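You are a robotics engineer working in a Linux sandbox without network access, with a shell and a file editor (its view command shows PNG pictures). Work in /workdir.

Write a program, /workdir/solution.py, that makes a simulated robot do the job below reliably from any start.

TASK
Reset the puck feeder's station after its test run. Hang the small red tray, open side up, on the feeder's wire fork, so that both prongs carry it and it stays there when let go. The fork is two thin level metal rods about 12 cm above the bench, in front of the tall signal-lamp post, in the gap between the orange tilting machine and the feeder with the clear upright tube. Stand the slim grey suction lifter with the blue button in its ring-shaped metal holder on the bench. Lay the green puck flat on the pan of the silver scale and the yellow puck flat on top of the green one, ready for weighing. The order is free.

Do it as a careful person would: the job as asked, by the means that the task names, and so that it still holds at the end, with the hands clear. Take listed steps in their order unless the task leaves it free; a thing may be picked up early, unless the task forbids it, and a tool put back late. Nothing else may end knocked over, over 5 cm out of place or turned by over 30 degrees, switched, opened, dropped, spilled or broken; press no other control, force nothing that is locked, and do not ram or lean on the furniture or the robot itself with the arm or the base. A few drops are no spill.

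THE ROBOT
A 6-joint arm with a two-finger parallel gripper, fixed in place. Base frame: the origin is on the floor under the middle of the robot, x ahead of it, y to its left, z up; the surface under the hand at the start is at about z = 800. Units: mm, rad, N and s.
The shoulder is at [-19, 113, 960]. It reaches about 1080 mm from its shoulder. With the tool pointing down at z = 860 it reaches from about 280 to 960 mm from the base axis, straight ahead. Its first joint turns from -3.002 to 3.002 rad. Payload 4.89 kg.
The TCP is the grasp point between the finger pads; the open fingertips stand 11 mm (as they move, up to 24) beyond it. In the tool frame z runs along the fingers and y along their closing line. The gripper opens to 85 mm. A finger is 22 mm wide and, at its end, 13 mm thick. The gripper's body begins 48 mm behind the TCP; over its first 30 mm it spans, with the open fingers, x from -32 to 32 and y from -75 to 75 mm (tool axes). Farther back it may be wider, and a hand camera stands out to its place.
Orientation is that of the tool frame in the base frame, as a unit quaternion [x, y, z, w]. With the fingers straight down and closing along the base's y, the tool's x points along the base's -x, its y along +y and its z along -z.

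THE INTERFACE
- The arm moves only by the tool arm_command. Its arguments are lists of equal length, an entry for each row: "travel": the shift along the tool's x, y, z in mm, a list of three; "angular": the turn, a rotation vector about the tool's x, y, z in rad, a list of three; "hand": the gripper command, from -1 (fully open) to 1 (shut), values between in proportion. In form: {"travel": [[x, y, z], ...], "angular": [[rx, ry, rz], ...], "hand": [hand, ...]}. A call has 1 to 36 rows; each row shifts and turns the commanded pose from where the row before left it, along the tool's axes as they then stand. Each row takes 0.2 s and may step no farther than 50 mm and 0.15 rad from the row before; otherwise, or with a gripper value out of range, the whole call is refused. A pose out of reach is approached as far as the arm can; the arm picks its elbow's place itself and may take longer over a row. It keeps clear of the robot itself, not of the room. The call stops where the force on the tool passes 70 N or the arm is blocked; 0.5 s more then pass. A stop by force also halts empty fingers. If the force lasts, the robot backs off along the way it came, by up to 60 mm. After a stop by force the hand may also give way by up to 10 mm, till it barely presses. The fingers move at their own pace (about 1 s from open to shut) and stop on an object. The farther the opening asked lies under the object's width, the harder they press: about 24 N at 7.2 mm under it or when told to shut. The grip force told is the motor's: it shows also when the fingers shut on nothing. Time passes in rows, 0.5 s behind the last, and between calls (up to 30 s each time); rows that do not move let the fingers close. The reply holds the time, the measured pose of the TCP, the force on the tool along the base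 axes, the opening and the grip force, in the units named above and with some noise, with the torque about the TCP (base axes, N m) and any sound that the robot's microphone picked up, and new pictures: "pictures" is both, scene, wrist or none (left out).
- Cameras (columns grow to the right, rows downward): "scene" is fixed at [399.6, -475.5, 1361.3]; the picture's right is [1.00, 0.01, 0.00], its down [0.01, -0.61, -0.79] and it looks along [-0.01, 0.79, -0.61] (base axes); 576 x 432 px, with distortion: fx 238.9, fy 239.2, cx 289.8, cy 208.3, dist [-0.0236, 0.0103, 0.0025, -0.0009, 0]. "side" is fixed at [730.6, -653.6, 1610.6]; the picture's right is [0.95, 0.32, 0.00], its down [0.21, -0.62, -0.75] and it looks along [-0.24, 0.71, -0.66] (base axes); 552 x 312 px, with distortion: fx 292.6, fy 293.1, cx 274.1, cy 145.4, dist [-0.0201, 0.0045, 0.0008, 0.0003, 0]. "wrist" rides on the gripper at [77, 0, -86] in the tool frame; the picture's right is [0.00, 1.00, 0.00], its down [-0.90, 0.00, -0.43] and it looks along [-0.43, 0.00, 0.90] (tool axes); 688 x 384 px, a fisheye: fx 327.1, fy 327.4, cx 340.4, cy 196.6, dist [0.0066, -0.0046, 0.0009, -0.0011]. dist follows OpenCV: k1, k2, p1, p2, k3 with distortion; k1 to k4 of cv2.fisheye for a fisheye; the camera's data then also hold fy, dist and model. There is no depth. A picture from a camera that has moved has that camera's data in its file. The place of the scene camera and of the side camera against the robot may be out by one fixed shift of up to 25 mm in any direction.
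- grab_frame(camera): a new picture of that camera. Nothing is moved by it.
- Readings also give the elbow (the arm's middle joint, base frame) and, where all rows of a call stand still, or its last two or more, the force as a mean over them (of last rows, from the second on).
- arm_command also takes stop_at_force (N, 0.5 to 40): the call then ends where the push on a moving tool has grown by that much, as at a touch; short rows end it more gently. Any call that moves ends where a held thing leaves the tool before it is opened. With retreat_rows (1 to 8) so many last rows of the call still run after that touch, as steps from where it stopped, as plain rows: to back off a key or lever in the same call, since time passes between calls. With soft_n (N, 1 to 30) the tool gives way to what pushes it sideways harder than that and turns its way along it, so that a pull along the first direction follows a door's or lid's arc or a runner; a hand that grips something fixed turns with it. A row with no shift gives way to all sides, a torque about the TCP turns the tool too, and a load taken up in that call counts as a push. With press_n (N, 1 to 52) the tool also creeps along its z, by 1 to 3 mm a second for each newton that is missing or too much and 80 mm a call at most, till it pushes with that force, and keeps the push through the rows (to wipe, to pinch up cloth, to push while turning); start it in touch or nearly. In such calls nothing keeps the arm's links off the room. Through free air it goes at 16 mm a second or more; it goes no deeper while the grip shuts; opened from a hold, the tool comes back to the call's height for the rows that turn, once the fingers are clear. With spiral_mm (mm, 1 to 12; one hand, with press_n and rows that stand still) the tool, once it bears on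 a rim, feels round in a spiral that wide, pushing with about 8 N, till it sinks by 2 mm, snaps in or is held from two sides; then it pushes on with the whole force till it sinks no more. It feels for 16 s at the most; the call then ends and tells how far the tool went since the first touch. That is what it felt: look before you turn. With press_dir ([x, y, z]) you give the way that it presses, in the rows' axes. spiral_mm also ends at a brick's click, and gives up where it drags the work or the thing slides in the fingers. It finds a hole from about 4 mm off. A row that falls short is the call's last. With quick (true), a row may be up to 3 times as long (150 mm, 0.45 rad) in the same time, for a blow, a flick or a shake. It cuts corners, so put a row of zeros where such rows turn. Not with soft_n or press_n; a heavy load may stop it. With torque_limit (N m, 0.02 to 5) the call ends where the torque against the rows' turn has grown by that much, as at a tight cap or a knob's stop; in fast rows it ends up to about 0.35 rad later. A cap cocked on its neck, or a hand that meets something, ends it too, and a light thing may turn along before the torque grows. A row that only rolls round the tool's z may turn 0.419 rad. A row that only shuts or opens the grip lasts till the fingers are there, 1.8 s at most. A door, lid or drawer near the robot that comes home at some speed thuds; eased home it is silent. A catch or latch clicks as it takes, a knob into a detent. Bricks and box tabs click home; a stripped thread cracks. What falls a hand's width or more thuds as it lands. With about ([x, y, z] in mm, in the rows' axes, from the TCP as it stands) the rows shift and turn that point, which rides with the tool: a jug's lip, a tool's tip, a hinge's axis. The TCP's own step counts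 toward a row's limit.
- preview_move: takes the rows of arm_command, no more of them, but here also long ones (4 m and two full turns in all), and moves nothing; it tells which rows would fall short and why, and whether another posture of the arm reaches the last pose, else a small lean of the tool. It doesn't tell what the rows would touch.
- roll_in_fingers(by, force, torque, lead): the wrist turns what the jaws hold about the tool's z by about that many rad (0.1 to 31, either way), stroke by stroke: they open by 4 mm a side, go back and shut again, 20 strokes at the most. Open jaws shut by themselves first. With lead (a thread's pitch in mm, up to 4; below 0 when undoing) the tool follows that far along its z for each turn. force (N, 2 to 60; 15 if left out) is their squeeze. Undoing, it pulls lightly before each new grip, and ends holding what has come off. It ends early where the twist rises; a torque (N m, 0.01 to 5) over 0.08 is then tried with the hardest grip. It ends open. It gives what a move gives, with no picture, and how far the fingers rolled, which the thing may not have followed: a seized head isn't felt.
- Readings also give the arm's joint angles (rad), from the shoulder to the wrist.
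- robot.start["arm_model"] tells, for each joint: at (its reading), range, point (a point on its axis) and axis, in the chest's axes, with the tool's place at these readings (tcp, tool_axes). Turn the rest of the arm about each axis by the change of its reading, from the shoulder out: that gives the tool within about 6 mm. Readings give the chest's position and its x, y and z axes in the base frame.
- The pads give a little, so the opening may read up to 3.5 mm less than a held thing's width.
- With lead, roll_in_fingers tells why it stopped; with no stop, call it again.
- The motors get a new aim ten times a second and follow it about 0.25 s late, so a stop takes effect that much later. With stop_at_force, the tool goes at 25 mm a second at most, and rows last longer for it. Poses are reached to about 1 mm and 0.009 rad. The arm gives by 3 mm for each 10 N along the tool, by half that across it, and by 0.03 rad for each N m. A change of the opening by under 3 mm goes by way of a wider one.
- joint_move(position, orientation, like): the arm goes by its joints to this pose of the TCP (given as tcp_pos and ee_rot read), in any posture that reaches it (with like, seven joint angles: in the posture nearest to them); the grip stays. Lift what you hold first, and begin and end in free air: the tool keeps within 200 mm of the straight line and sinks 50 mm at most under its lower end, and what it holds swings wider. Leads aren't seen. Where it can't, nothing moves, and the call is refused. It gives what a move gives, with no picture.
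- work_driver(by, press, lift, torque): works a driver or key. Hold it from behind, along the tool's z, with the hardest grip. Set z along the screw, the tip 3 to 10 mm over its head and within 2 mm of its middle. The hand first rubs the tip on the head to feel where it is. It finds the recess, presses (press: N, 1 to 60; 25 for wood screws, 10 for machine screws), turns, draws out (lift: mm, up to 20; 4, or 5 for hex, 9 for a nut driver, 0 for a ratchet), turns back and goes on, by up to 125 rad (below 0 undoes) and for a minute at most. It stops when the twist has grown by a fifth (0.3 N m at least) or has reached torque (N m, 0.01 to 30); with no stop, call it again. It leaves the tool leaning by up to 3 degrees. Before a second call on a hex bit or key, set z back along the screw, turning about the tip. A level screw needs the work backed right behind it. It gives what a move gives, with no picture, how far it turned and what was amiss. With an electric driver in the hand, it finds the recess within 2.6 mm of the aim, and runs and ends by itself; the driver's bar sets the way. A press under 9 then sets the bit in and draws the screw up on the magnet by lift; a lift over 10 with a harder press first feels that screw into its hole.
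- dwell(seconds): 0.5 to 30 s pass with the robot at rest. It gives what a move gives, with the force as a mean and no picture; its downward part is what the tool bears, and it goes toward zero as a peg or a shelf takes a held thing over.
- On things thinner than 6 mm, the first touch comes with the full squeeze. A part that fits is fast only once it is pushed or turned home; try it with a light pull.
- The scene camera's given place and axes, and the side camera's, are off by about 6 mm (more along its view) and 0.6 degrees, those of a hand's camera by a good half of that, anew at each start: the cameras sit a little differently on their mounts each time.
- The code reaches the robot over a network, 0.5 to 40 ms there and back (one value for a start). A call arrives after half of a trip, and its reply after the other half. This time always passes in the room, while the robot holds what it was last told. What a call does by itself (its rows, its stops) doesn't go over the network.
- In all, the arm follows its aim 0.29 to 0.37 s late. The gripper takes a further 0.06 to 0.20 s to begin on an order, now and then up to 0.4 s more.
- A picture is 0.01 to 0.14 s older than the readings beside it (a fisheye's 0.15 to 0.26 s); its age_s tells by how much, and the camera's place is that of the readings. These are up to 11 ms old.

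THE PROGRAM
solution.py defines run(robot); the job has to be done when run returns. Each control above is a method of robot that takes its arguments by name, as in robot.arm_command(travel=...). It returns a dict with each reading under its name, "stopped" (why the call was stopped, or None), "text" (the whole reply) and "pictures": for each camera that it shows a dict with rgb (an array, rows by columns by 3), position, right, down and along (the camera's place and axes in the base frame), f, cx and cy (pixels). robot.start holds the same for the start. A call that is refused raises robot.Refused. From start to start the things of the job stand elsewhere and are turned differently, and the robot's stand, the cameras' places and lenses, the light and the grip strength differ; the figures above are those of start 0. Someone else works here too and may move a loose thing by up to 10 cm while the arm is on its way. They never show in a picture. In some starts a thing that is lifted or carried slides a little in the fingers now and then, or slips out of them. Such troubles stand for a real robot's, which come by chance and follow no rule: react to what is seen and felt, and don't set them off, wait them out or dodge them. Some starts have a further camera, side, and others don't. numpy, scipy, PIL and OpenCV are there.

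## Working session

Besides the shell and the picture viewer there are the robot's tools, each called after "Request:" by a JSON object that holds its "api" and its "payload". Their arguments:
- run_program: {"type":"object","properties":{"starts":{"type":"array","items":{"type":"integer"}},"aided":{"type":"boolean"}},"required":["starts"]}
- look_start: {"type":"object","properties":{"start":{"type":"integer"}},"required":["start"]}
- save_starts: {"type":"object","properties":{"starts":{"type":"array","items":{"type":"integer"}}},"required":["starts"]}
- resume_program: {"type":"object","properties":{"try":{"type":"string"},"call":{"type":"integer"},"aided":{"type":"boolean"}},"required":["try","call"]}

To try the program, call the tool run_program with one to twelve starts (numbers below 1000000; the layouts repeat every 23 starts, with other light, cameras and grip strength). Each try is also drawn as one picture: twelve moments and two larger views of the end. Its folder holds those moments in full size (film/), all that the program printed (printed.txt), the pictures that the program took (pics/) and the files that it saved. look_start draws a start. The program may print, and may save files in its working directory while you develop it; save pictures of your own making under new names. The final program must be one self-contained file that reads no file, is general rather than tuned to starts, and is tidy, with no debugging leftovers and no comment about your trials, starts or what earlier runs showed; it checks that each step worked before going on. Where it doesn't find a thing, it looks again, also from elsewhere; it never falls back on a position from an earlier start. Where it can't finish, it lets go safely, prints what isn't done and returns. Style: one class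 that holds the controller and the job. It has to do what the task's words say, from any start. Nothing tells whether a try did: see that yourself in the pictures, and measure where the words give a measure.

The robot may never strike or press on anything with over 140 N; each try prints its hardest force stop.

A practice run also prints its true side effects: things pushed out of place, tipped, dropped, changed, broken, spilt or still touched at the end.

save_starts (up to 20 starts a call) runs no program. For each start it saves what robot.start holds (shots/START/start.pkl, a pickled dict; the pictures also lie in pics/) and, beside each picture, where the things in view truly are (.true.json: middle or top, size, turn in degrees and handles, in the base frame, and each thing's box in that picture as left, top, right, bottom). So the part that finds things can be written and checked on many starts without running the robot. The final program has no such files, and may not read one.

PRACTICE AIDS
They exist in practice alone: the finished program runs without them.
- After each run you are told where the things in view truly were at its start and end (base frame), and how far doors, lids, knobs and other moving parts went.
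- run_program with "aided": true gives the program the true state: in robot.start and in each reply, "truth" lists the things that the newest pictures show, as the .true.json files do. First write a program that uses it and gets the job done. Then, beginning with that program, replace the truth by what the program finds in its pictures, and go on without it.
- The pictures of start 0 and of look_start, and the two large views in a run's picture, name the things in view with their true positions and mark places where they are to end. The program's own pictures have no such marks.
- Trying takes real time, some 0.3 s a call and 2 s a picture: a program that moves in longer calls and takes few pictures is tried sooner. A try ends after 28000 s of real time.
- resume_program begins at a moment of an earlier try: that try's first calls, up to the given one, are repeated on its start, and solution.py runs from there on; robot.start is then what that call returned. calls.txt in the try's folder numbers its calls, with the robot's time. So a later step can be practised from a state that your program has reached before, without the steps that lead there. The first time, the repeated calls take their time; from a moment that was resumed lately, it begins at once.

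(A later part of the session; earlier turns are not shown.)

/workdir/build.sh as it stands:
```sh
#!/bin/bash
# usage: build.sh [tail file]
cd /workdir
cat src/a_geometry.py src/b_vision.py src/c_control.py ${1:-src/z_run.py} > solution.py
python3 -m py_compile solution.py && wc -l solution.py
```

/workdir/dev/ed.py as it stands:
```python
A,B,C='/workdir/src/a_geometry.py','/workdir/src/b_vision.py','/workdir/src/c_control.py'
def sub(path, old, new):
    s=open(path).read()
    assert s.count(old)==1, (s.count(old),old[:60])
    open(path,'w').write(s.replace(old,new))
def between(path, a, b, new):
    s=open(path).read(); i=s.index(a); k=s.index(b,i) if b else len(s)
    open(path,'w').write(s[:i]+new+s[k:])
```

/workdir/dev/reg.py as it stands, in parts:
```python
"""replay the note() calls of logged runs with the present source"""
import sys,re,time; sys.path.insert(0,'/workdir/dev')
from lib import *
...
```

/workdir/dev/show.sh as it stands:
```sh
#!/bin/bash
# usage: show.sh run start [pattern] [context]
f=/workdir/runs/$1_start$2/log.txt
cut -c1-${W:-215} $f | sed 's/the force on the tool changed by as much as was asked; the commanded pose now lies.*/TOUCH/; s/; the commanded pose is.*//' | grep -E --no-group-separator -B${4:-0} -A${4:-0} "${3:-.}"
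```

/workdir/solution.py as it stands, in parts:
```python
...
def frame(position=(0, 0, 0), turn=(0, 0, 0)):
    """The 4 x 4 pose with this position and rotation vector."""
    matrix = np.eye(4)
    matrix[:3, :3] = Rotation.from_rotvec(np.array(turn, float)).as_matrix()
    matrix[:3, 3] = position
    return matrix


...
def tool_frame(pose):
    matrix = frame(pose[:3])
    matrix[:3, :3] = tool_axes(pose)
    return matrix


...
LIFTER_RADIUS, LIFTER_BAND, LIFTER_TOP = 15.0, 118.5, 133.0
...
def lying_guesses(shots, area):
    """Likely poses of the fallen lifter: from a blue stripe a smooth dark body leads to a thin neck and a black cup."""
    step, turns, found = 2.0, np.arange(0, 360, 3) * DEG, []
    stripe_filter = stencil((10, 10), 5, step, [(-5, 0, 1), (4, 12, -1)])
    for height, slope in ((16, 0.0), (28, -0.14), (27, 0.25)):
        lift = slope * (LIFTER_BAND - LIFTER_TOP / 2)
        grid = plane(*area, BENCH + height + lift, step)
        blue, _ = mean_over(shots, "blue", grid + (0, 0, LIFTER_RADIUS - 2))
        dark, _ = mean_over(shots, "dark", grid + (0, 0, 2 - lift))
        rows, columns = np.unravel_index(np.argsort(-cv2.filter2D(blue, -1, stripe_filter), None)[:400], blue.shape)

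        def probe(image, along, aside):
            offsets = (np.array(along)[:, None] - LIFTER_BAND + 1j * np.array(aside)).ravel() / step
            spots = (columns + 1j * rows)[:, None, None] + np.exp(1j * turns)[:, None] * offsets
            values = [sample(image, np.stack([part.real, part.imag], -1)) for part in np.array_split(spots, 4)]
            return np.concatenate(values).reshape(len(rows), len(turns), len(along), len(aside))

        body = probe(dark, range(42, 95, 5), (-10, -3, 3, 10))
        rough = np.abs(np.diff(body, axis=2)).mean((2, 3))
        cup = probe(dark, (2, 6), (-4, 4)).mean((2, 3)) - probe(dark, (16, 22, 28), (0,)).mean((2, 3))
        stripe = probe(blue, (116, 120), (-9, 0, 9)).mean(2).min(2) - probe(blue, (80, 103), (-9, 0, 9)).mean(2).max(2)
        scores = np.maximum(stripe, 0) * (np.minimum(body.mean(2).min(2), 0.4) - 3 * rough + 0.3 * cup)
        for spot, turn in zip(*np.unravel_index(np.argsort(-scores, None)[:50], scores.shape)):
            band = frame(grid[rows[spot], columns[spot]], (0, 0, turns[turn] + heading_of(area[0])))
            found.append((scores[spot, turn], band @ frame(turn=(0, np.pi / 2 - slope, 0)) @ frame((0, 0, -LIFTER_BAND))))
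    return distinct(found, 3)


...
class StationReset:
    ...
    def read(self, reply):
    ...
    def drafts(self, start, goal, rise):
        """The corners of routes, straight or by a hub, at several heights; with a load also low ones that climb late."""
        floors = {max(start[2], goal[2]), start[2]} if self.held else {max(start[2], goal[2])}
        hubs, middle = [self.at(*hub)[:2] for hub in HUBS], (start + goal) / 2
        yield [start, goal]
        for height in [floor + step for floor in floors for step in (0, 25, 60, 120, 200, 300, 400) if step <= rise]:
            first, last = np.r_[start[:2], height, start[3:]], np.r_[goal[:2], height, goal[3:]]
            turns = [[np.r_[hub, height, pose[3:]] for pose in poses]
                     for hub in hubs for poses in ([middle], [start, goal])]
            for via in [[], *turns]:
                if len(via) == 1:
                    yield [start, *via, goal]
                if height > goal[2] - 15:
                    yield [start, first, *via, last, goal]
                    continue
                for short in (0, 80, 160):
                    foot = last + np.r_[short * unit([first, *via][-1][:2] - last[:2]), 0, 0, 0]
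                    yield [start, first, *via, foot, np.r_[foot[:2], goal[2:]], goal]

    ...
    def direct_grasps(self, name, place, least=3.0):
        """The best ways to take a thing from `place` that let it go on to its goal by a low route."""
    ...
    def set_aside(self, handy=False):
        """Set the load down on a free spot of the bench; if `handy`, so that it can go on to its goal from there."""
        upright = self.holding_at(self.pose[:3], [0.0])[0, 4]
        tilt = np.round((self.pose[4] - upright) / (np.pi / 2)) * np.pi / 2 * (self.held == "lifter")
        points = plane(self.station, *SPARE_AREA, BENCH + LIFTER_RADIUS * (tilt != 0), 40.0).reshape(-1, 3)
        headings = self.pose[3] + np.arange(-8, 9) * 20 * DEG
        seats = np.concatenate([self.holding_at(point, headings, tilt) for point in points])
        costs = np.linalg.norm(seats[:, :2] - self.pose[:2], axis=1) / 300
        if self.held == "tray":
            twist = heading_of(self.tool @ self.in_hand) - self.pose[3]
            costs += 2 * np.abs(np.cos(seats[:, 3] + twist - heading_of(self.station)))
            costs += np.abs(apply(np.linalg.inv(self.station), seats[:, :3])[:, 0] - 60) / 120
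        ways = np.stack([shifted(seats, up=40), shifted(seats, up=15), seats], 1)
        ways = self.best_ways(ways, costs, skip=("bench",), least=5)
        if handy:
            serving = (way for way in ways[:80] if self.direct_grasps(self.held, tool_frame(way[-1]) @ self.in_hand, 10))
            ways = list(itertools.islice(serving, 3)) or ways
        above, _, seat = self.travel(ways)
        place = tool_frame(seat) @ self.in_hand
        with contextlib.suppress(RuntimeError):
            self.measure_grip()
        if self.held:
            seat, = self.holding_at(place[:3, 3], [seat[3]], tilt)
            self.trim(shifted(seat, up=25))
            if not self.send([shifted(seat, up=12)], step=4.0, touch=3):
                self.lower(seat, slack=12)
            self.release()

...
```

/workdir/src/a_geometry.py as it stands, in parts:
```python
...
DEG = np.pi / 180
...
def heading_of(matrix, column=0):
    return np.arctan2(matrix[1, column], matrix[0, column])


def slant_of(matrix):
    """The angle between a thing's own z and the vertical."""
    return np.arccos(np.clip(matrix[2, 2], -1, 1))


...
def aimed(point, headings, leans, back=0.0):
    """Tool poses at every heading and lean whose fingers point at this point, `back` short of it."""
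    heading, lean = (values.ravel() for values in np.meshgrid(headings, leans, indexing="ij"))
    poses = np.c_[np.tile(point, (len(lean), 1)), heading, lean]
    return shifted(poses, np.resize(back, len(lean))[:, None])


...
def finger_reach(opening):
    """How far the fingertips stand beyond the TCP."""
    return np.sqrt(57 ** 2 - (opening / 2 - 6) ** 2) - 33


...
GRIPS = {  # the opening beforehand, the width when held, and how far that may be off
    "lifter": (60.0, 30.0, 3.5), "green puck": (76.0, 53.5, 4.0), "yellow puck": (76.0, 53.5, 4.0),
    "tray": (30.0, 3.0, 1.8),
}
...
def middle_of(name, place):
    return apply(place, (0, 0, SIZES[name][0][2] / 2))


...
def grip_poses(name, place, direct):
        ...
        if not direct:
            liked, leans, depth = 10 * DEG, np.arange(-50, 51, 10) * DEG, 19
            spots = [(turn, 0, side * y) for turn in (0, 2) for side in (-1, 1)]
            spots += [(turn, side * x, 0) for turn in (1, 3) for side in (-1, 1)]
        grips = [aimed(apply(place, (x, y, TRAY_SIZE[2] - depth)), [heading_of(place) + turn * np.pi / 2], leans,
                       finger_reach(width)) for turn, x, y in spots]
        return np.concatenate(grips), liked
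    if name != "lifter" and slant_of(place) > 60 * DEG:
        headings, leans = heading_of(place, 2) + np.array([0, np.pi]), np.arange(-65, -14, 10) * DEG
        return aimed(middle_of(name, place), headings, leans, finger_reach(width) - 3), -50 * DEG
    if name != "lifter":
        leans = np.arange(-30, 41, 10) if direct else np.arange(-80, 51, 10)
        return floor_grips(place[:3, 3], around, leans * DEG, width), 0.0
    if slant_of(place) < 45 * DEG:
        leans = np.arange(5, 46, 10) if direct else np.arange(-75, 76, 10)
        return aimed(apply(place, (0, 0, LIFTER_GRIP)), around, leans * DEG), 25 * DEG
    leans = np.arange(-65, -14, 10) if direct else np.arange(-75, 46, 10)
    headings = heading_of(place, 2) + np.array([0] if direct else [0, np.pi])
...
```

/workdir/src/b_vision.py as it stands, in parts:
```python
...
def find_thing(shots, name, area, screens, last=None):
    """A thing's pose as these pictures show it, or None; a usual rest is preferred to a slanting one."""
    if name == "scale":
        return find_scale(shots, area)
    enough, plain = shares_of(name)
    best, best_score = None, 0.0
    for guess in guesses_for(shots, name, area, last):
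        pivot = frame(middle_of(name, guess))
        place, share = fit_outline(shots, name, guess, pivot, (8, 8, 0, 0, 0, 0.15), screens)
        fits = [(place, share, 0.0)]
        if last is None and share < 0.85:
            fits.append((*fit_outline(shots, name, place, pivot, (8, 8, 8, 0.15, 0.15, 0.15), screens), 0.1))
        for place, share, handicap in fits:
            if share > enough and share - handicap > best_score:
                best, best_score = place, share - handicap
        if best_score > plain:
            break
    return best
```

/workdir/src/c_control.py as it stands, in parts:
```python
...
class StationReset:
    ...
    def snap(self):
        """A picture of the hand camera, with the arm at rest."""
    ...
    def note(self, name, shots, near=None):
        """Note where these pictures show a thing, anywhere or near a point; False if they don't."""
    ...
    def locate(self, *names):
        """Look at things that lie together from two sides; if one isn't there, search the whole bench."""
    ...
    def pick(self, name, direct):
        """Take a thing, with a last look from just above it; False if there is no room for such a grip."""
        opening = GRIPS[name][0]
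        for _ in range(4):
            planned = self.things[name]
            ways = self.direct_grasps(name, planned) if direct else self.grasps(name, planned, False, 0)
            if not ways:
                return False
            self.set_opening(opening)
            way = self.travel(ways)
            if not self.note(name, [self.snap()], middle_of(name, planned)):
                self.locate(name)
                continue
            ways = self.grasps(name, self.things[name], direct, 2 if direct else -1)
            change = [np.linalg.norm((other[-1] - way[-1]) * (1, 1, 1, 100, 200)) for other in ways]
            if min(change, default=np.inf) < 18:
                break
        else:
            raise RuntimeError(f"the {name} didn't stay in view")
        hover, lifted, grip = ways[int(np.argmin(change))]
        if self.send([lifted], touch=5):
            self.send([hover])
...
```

```bash
cd /workdir; python3 - <<'E'
import sys; sys.path.insert(0,'/workdir/dev')
from ed import *
sub(B,'''            if share > enough and share - handicap > best_score:
''','''            like_a_block = "puck" in name and slant_of(place) > 45 * DEG
            if share > enough + 0.2 * like_a_block and share - handicap > best_score:
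''')
sub(C,'''        opening = GRIPS[name][0]
        for _ in range(4):
            planned = self.things[name]''','''        opening, confirmed = GRIPS[name][0], False
        for _ in range(4):
            planned = self.things[name]''')
sub(C,'''            if not self.note(name, [self.snap()], middle_of(name, planned)):
                self.locate(name)
                continue
''','''            if not self.note(name, [self.snap()], middle_of(name, planned)) and not confirmed:
                self.locate(name)
                confirmed = np.linalg.norm(middle_of(name, self.things[name]) - middle_of(name, planned)) < 4
                continue
''')
E
cat /tmp/t.py; cat dev/t_rim.py; W=230 dev/show.sh 022 15 | grep -v preview | sed -n 7,60p
```

```text
import sys,re,time; sys.path.insert(0,'dev')
from lib import *
S=build(); np.set_printoptions(suppress=True,precision=1,linewidth=200)
j,sh=load(S,'022',15); s=sh[18]; j.things=dict(s.things); j.held='green puck'; j.in_hand=np.linalg.inv(s.tool)@s.things['green puck']
print(j.in_hand)
if j.in_hand[2,2]>0: j.in_hand=j.in_hand@S.frame((0,0,20),(np.pi,0,0))
j.pose=from_station(S,j,(-177.7,-486.6,871.6,-4.5,-34.9)); j.tool=S.tool_frame(j.pose); j.opening=53.9
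print(j.clearance([j.pose]),nearest(S,j,j.pose,54))
def tr(ways,skip=()):
    print(len(ways))
    for w in ways[:5]:
        print(S.apply(np.linalg.inv(j.station),w[0,:3]),w[0,3:]/S.DEG,j.clearance(w),len(list(j.routes(j.pose,w[0],400))))
    sys.exit()
j.travel=tr; j.set_aside(True)


def main(j):
    global JOB, MOST_TRIES, grip_poses
    JOB=('green puck','yellow puck'); MOST_TRIES=4
    j.map_station(); gp=grip_poses
    grip_poses=lambda n,p,d:(floor_grips(p[:3,3],np.arange(0,360,15)*DEG,np.array([40,45])*DEG,53.5),45*DEG)
    if not j.pick('green puck',False): return
    grip_poses=gp
    pts=plane(j.station,*SPARE_AREA,BENCH+27,40.0).reshape(-1,3)
    seats=np.concatenate([j.holding_at(p,j.pose[3]+np.arange(-8,9)*20*DEG,-np.pi/2) for p in pts])
    ways=j.best_ways(np.stack([shifted(seats,up=50),shifted(seats,up=10),seats],1),np.random.default_rng(1).uniform(0,1,len(seats)),skip=('bench',),least=12)
    w=j.travel(ways); j.send([w[1]],step=5); j.lower(w[2],10); j.release()
    j.things['green puck']=frame(np.r_[j.things['green puck'][:2,3]+(20,-20),BENCH])
    j.attempt(j.locate,'green puck'); j.work(); print('done',[j.is_done(n) for n in JOB])
  44   45.0 PICK green puck False
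  49   53.3 note green puck pics 11 - 11 shares [1.0] at [846.9 172.6 810. ] slant 0.0 ERR [-1.1  0.6  0. ] true tilt 0
  58   66.1 picked [ 206.1 -489.7  853.9   15.    39.9] w 54.2 F [-1.1, 0.0, -0.6] 24.5 bias [ 0.4  0.4 -1.4] [-0.   0.5 -0. ] share 0.84
  62   75.4 lower True dz 0.7 [-193.4 -482.2  834.2   -5.   -50.1] F [-0.2, 0.0, -0.5]
  64   79.8 released [-148.5 -486.3  871.8   -5.1  -49.6]
  73   88.7 note green puck pics 13 - 14 shares [0.27, 0.65, 0.35, 0.98] at [400.2 170.  827.3] slant 89.9 ERR [-0.8 -0.   0.3] true tilt 90
  82   96.8 note scale pics 15 - 16 shares [] at [342.8 -78.9 809. ] slant 0.0 ERR [-2.2  1.1  0. ] true tilt 0
  82   96.8 PICK green puck True
  82   96.8 no room
  82   96.8 PICK green puck False
  87  101.6 note green puck pics 17 - 17 shares [0.97] at [400.9 170.7 827.3] slant 89.9 ERR [-0.1  0.7  0.3] true tilt 90
  98  116.1 picked [-177.7 -486.6  871.6   -4.5  -34.9] w 53.9 F [-0.6, 0.0, -1.2] 24.7 bias [0.1 0.9 0. ] [-0.4  0.7  0.3] share 0.99
  98  116.1 TROUBLE no clear way for the arm [-177.7 -486.6  871.6   -4.5  -34.9] ['bring', 'set_aside', 'travel']
 101  123.1 released [-144.3 -489.6  890.6   -4.6  -35. ]
 111  134.7 note green puck pics 19 - 20 shares [0.38, 0.67, 0.38, 0.99] at [422.4 173.5 827.2] slant 88.7 ERR [-0.6  0.5  0.2] true tilt 90
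 120  142.8 note scale pics 21 - 22 shares [] at [342.2 -79.4 809. ] slant 0.0 ERR [-2.8  0.6  0. ] true tilt 0
 120  142.8 PICK green puck True
 120  142.8 no room
 120  142.8 PICK green puck False
 125  147.4 note green puck pics 23 - 23 shares [1.0] at [423.4 173.7 827.2] slant 88.7 ERR [0.4 0.7 0.2] true tilt 90
 133  159.2 picked [-154.7 -483.5  871.1   -4.9  -35.1] w 53.3 F [0.2, -0.2, -0.9] 24.6 bias [-0.1  1.1  1.4] [ 0.1 -0.6 -0.5] share 1.00
 133  159.2 TROUBLE no clear way for the arm [-154.7 -483.5  871.1   -4.9  -35.1] ['bring', 'set_aside', 'travel']
 136  166.5 released [-120.3 -486.6  889.3   -5.   -34.9]
 146  177.9 note green puck pics 25 - 26 shares [0.32, 0.68, 0.36, 1.0] at [445.5 171.7 825.9] slant 88.5 ERR [-0.5  0.7 -1.1] true tilt 90
 155  186.0 note scale pics 27 - 28 shares [] at [342.3 -79.2 809. ] slant 0.0 ERR [-2.7  0.8  0. ] true tilt 0
 155  186.0 PICK green puck True
 160  195.1 note green puck pics 29 - 29 shares [0.93] at [444.9 170.2 825.9] slant 88.5 ERR [-1.1 -0.8 -1.1] true tilt 90
 171  209.6 picked [-196.4 -483.   870.9  175.6  -34.7] w 53.7 F [0.2, 0.0, -0.3] 24.3 bias [ 0.8  0.5 -1.1] [-0.1  1.9 -0. ] share 1.00
 175  215.4 grip green puck pic 31 shares 1 [0.99] 0.99
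 175  215.4      moved [-0.1  1.2  1.7] [-0.1  2.3 -0.2] at [341.2 -58.6 853.2] slant 2.4 ERR [-0.8  1.4  0.2] true tilt 178 | before:  [0.6 0.6 1.7] true tilt 178
 175  215.4 TROUBLE no clear way for the arm [-265.7 -728.   865.1  100.7   53.8] ['bring', 'deliver', 'travel']
 178  221.1 released [-261.7 -752.7  859.2  100.7   54. ]
 188  231.4 note green puck pics 32 - 33 shares [0.92] at [340.6 -61.2 828. ] slant 0.0 ERR [-1.4 -0.2 -0. ] true tilt 180
 188  231.4 PICK yellow puck True
 193  239.1 note yellow puck pics 34 - 34 shares [0.98] at [777.7 259.1 810. ] slant 0.0 ERR [-1.3  0.1  0. ] true tilt 0
 207  256.6 picked [ 167.7 -395.6  860.1   74.9   -0. ] w 54.0 F [-0.3, 0.2, -0.4] 24.1 bias [ 0.7  1.9 -1. ] [-0.4 -1.1  0. ] share 1.00
 211  262.9 grip yellow puck pic 36 shares 1 [1.0] 1.0
 211  262.9      moved [-0.1 -0.4  1. ] [ 0.1 -1.2 -0. ] at [372.9 -30.  876.3] slant 1.0 ERR [ 0.9 -1.  -1.7] true tilt 0 | before:  [ 0.3 -0.9 -0.7] true tilt 0
 211  262.9 note green puck pics 36 - 36 shares [1.0] at [340.7 -60.4 828. ] slant 0.0 ERR [-1.3  0.6 -0. ] true tilt 180
 220  273.3 lower True dz -0.7 [-270.6 -714.8  862.4   45.    -1.3] F [-1.3, -0.4, 0.6]
 222  277.7 released [-269.  -714.1  922.8   44.9   -1.7]
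 231  286.2 note yellow puck pics 37 - 38 shares [0.98] at [338.6 -60.2 848. ] slant 0.0 ERR [-0.4 -0.2 -0. ] true tilt 0
 240  293.2 note yellow puck pics 39 - 40 shares [0.98] at [338.9 -59.9 848. ] slant 0.0 ERR [-0.1  0.1 -0. ] true tilt 0
 249  300.4 note green puck pics 41 - 42 shares [0.0] at [338.9 -59.9 828. ] slant 0.0 ERR [-3.1  1.1 -0. ] true tilt 180
 249  300.4 END cpu 8 pics 43
```

```bash
cd /workdir; python3 - <<'E'
import sys; sys.path.insert(0,'/workdir/dev')
from ed import *
sub(A,'''heading_of(place, 2) + np.array([0, np.pi]), np.arange(-65, -14, 10) * DEG
        return aimed(middle_of(name, place), headings, leans, finger_reach(width) - 3), -50 * DEG''','''heading_of(place, 2) + np.array([0, np.pi]), np.array([-65, -55, -47, 40, 47]) * DEG
        return aimed(middle_of(name, place), headings, leans, finger_reach(width) - 3), -55 * DEG''')
E
cat dev/log.py dev/t_rim.py > /tmp/tail.py; ./build.sh /tmp/tail.py
```

```text
1513 solution.py
```

Request:
{"api": "run_program", "payload": {"starts": [15,3]}}

```text
start 15: the program ran to its end; ended at 235 s after 201 calls; force stops 0; side effects: none; picture: runs/024_start15/film.png
truly, at the start (base frame, mm): catch tray middle [605.0, 155.0, 817.0], turned 88.0 degrees; tray fork under the feeder outlet top [611.0, 655.0, 925.0], turned 0.0 degrees; suction lifter middle [827.0, 24.0, 864.0], turned -114.0 degrees; lifter holder top [735.0, -120.0, 842.0], turned 0.0 degrees; puck middle [848.0, 172.0, 810.0], turned 19.0 degrees; bench scale pan top [345.0, -62.0, 818.0], turned 0.0 degrees; puck middle [779.0, 259.0, 810.0], turned 124.0 degrees; square block middle [520.0, -132.0, 814.0], turned 5.0 degrees; square block middle [520.0, -70.0, 814.0], turned 11.0 degrees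; bench scale tare button middle [400.0, -166.0, 819.0], slid to -0.0 (shut 0.0, open 2.0); square block middle [580.0, -132.0, 814.0], turned -8.0 degrees
truly, at the end (base frame, mm): catch tray middle [605.0, 155.0, 817.0], turned 88.0 degrees; tray fork under the feeder outlet top [611.0, 655.0, 925.0], turned 0.0 degrees; suction lifter middle [827.0, 24.0, 864.0], turned -114.0 degrees; lifter holder top [735.0, -120.0, 842.0], turned 0.0 degrees; puck middle [345.0, -60.0, 828.0], turned 38.0 degrees; bench scale pan top [345.0, -62.0, 818.0], turned 0.0 degrees; puck middle [344.0, -61.0, 848.0], turned 169.0 degrees; bench scale middle [345.0, -80.0, 809.0], turned 0.0 degrees; bench scale tare button middle [400.0, -166.0, 819.0], slid to -0.0 (shut 0.0, open 2.0); square block middle [520.0, -70.0, 814.0], turned 11.0 degrees; square block middle [520.0, -132.0, 814.0], turned 5.0 degrees; square block middle [580.0, -70.0, 814.0], turned -3.0 degrees; square block middle [580.0, -132.0, 814.0], turned -8.0 degrees; block tray middle [580.0, -100.0, 808.0], turned -1.0 degrees; square block middle [640.0, -70.0, 814.0], turned 6.0 degrees; square block middle [640.0, -132.0, 814.0], turned 2.0 degrees
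truly, parts that move: bench scale tare button slides from 0 (shut) to 2 (open) mm: -0 at the start, -0 to -0 on the way, -0 at the end; orange cradle turns from -45 (shut) to 45 (open) degrees: 41 at the start, 41 to 41 on the way, 41 at the end; lifter button slides from 0 (shut) to 2 (open) mm: -0 at the start, -0 to -0 on the way, -0 at the end; pendant feed key slides from 0 (shut) to 2 (open) mm: -0 at the start, -0 to -0 on the way, -0 at the end; scan key slides from 0 (shut) to 2 (open) mm: -0 at the start, -0 to -0 on the way, -0 at the end; mode switch turns from -35 (shut) to 35 (open) degrees: 35 at the start, 35 to 35 on the way, 35 at the end; clear key slides from 0 (shut) to 2 (open) mm: -0 at the start, -0 to -0 on the way, -0 at the end
done [True, True]

start 3: the program ran to its end; ended at 203 s after 179 calls; force stops 0; side effects: none; picture: runs/024_start3/film.png
truly, at the start (base frame, mm): catch tray middle [402.0, -209.0, 817.0], turned 91.0 degrees; tray fork under the feeder outlet top [931.0, -75.0, 925.0], turned -45.0 degrees; suction lifter middle [726.0, -408.0, 864.0], turned 85.0 degrees; lifter holder top [471.0, -710.0, 842.0], turned -45.0 degrees; puck middle [776.0, -546.0, 810.0], turned -9.0 degrees; bench scale pan top [285.0, -344.0, 818.0], turned -45.0 degrees; puck middle [818.0, -338.0, 810.0], turned 118.0 degrees; orange cradle middle [738.0, -74.0, 1057.0], turned to 41.0 degrees (shut -45.0, open 45.0)
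truly, at the end (base frame, mm): catch tray middle [402.0, -209.0, 817.0], turned 91.0 degrees; tray fork under the feeder outlet top [931.0, -75.0, 925.0], turned -45.0 degrees; suction lifter middle [726.0, -408.0, 864.0], turned 85.0 degrees; lifter holder top [471.0, -710.0, 842.0], turned -45.0 degrees; puck middle [282.0, -342.0, 828.0], turned 159.0 degrees; bench scale pan top [285.0, -344.0, 818.0], turned -45.0 degrees; puck middle [284.0, -340.0, 848.0], turned 117.0 degrees; bench scale middle [272.0, -357.0, 809.0], turned -45.0 degrees; bench scale tare button middle [250.0, -457.0, 819.0], slid to -0.0 (shut 0.0, open 2.0); square block middle [403.0, -474.0, 814.0], turned -34.0 degrees; square block middle [359.0, -517.0, 814.0], turned -40.0 degrees; square block middle [446.0, -516.0, 814.0], turned -48.0 degrees; square block middle [402.0, -560.0, 814.0], turned -53.0 degrees; block tray middle [424.0, -537.0, 808.0], turned -46.0 degrees; square block middle [488.0, -558.0, 814.0], turned -39.0 degrees; square block middle [444.0, -602.0, 814.0], turned -43.0 degrees
truly, parts that move: orange cradle turns from -45 (shut) to 45 (open) degrees: 41 at the start, 41 to 41 on the way, 41 at the end; lifter button slides from 0 (shut) to 2 (open) mm: -0 at the start, -0 to -0 on the way, -0 at the end; bench scale tare button slides from 0 (shut) to 2 (open) mm: -0 at the start, -0 to -0 on the way, -0 at the end; mode switch turns from -35 (shut) to 35 (open) degrees: 35 at the start, 35 to 35 on the way, 35 at the end; pendant feed key slides from 0 (shut) to 2 (open) mm: -0 at the start, -0 to -0 on the way, -0 at the end; scan key slides from 0 (shut) to 2 (open) mm: -0 at the start, -0 to -0 on the way, -0 at the end; clear key slides from 0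 (shut) to 2 (open) mm: -0 at the start, -0 to -0 on the way, -0 at the end; pusher slides from 0 (shut) to 78 (open) mm: 0 at the start, 0 to 0 on the way, 0 at the end
done [True, True]
```

```bash
cd /workdir; for n in 15 3; do W=170 dev/show.sh 024 $n 'PICK|TROUBLE|picked|lower|no room'; done; cat src/z_run.py; awk 'length>120{print FILENAME":"FNR": "length}' src/*.py; wc -l src/*.py
```

```text
  44   41.2 PICK green puck False
  58   62.7 picked [ 205.9 -489.8  853.9   15.1   40.2] w 54.1 F [0.1, 0.1, -0.9] 24.3 bias [ 0.4  0.1 -2. ] [ 0.2  0.1 -0.1] share 0.93
  62   72.0 lower True dz 1.3 [-194.3 -482.   834.8   -4.7  -50.4] F [0.4, -0.1, 0.0]
  82   93.5 PICK green puck True
  82   93.5 no room
  82   93.5 PICK green puck False
  98  112.6 picked [-163.5 -481.8  858.4   -5.   -55.2] w 54.1 F [0.5, 0.4, -0.9] 24.7 bias [0.  0.7 0.6] [-0.4  0.9  0.2] share 0.99
 108  126.0 lower True dz 1.4 [-148.5 -478.3  825.3   -5.1   35.3] F [-0.5, 0.3, -0.2]
 110  130.6 PICK green puck True
 126  149.7 picked [-139.  -481.1  862.9    0.2   -0.2] w 53.2 F [0.0, -0.2, -0.4] 24.5 bias [ 0.1 -0.2  0.3] [-0.2 -1.1 -0. ] share 1.00
 138  162.2 lower True dz 1.2 [-265.7 -715.5  842.5   45.4   -0.5] F [0.3, 0.0, 0.9]
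 149  175.3 PICK yellow puck True
 163  194.5 picked [ 167.4 -394.   861.4    0.    -0. ] w 54.1 F [1.1, 0.1, 0.0] 24.3 bias [ 1.1  0.8 -1.2] [-0.1 -1.9 -0. ] share 1.00
 172  207.7 lower True dz -0.4 [-266.3 -715.2  861.7   44.7   -0.4] F [-0.3, -0.2, 0.8]
  44   41.0 PICK green puck False
  61   63.5 picked [ 131.7 -483.6  855.8   29.6   40.2] w 53.4 F [0.1, 0.0, -0.2] 24.0 bias [-0.6 -0.3  0.8] [ 0.3 -0.1 -0.2] share 0.99
  65   72.1 lower True dz -0.3 [ -36.8 -547.2  833.1   29.4  -50.3] F [-0.1, 0.9, -0.3]
  85   92.9 PICK green puck True
  99  113.7 picked [ -85.6 -576.3  864.1 -149.6  -46.8] w 53.4 F [-1.2, 0.7, 0.3] 24.1 bias [-2.3  0.1  4.1] [ 0.4  3.  -0.4] share 0.99
 109  124.1 lower True dz 3.5 [-260.  -642.6  842.9 -149.5   38.8] F [0.6, 0.2, 0.1]
 120  135.9 PICK yellow puck True
 136  157.1 picked [ 112.5 -273.1  860.7  -60.3   -9.9] w 54.0 F [-1.0, -0.2, -0.4] 23.5 bias [ 2.9  0.6 -0.4] [-0.2 -3.2 -0. ] share 0.91
 150  178.2 lower True dz -2.0 [-269.4 -646.2  863.4  -60.3   -8.5] F [0.4, -0.2, 0.5]


def run(robot):
    StationReset(robot).run()
src/b_vision.py:339: 122
src/c_control.py:167: 121
src/c_control.py:593: 121
  316 src/a_geometry.py
  397 src/b_vision.py
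  711 src/c_control.py
    4 src/z_run.py
 1428 total
```

```bash
cd /workdir; python3 - <<'E'
import sys; sys.path.insert(0,'/workdir/dev')
from ed import *
sub(B,'''            found.append((scores[spot, turn], band @ frame(turn=(0, np.pi / 2 - slope, 0)) @ frame((0, 0, -LIFTER_BAND))))
''','''            laid = band @ frame(turn=(0, np.pi / 2 - slope, 0)) @ frame((0, 0, -LIFTER_BAND))
            found.append((scores[spot, turn], laid))
''')
sub(C,'''"""The corners of routes, straight or by a hub, at several heights; with a load also low ones that climb late."""''','''"""The corners of routes, straight or by a hub, at several heights; with a load also ones that climb late."""''')
sub(C,'''            serving = (way for way in ways[:80] if self.direct_grasps(self.held, tool_frame(way[-1]) @ self.in_hand, 10))
            ways = list(itertools.islice(serving, 3)) or ways
''','''            good = (way for way in ways[:80] if self.direct_grasps(self.held, tool_frame(way[-1]) @ self.in_hand, 10))
            ways = list(itertools.islice(good, 3)) or ways
''')
E
./build.sh; python3 -m pyflakes solution.py 2>&1 | head; python3 - <<'E'
import re,ast
s=open('/workdir/solution.py').read()
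t=ast.parse(s)
names=set()
for n in ast.walk(t):
    if isinstance(n,(ast.FunctionDef,ast.ClassDef)): names.add(n.name)
    if isinstance(n,ast.Name) and isinstance(n.ctx,ast.Store): names.add(n.id)
print([n for n in names if len(re.findall(r'\b'+n+r'\b',s))<2])
E
timeout 500 python3 -u dev/e12.py 2>&1 | tail -30 | cut -c1-160; ./build.sh dev/log.py
```

```text
1429 solution.py
python3.13: No module named pyflakes
['__init__']
8 6 done
    li l25 [27cm hi2 nar2 o0] c40 tr l38 [51cm hi20 nar1 o0] c9 gr l-10 [60cm hi0 nar0 o0] c40 ye l0 [58cm hi0 nar0 o3] c40 1s
9 6 done
    li l25 [17cm hi2 nar1 o0] c40 tr l38 [40cm hi16 nar1 o0] c9 gr l0 [67cm hi0 nar0 o0] c40 ye l0 [49cm hi0 nar0 o2] c40 3s
10 6 done
    li l25 [34cm hi2 nar1 o0] c40 tr l38 [62cm hi25 nar1 o0] c9 gr l20 [59cm hi0 nar0 o0] c38 ye l0 [40cm hi0 nar0 o0] c24 1s
11 6 done
    li l25 [21cm hi2 nar1 o0] c39 tr l38 [56cm hi20 nar1 o0] c13 gr l10 [63cm hi0 nar1 o0] c40 ye l0 [55cm hi0 nar0 o0] c40 1s
12 6 done
    li l25 [16cm hi2 nar1 o0] c40 tr l38 [36cm hi25 nar0 o0] c9 gr l10 [57cm hi0 nar0 o0] c30 ye l0 [46cm hi0 nar0 o0] c29 1s
13 6 done
    li l25 [19cm hi2 nar1 o0] c40 tr-no tr l10 [50cm hi0 nar0 o1] c34 tr l38 [36cm hi23 nar1 o0] c8 gr l0 [46cm hi0 nar0 o2] c40 ye l10 [49cm hi0 nar0 o7] c40 3
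14 6 done
    li l25 [13cm hi1 nar1 o0] c40 tr-no tr l0 [12cm hi0 nar0 o0] c40 tr l38 [32cm hi21 nar1 o0] c9 gr l40 [60cm hi0 nar0 o0] c40 ye l-10 [55cm hi0 nar0 o5] c40 
15 6 done
    li l25 [16cm hi2 nar1 o0] c39 tr l38 [54cm hi25 nar1 o0] c9 gr l0 [56cm hi0 nar0 o0] c27 ye l20 [60cm hi0 nar0 o1] c40 1s
16 6 done
    li l25 [40cm hi9 nar1 o0] c40 tr l38 [44cm hi20 nar1 o0] c9 gr l0 [52cm hi0 nar0 o0] c40 ye l20 [56cm hi0 nar0 o0] c17 1s
17 6 done
    li l25 [34cm hi2 nar1 o0] c40 tr-no tr l10 [28cm hi0 nar0 o0] c34 tr l38 [42cm hi20 nar0 o0] c9 gr-no gr l20 [29cm hi0 nar15 o0] c18 gr l0 [47cm hi0 nar0 o0
18 6 done
    li l25 [10cm hi1 nar1 o2] c39 tr l38 [44cm hi25 nar0 o0] c9 gr l-10 [53cm hi0 nar0 o0] c40 ye l0 [64cm hi0 nar0 o0] c40 1s
19 6 done
    li l25 [34cm hi2 nar1 o0] c40 tr l38 [50cm hi25 nar1 o0] c9 gr l-10 [55cm hi0 nar0 o0] c40 ye l20 [57cm hi0 nar0 o6] c29 3s
20 6 done
    li l25 [27cm hi2 nar1 o0] c39 tr l38 [54cm hi25 nar1 o0] c9 gr l0 [46cm hi0 nar0 o0] c40 ye l0 [60cm hi0 nar0 o0] c40 3s
21 6 done
    li l25 [42cm hi6 nar1 o0] c40 tr l38 [46cm hi25 nar0 o0] c10 gr l20 [56cm hi0 nar0 o0] c19 ye l-10 [47cm hi0 nar0 o3] c19 2s
22 6 done
    li l25 [18cm hi2 nar1 o0] c39 tr l38 [59cm hi25 nar1 o0] c9 gr l-10 [55cm hi0 nar0 o0] c40 ye l0 [39cm hi0 nar0 o0] c40 1s
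1499 solution.py
```

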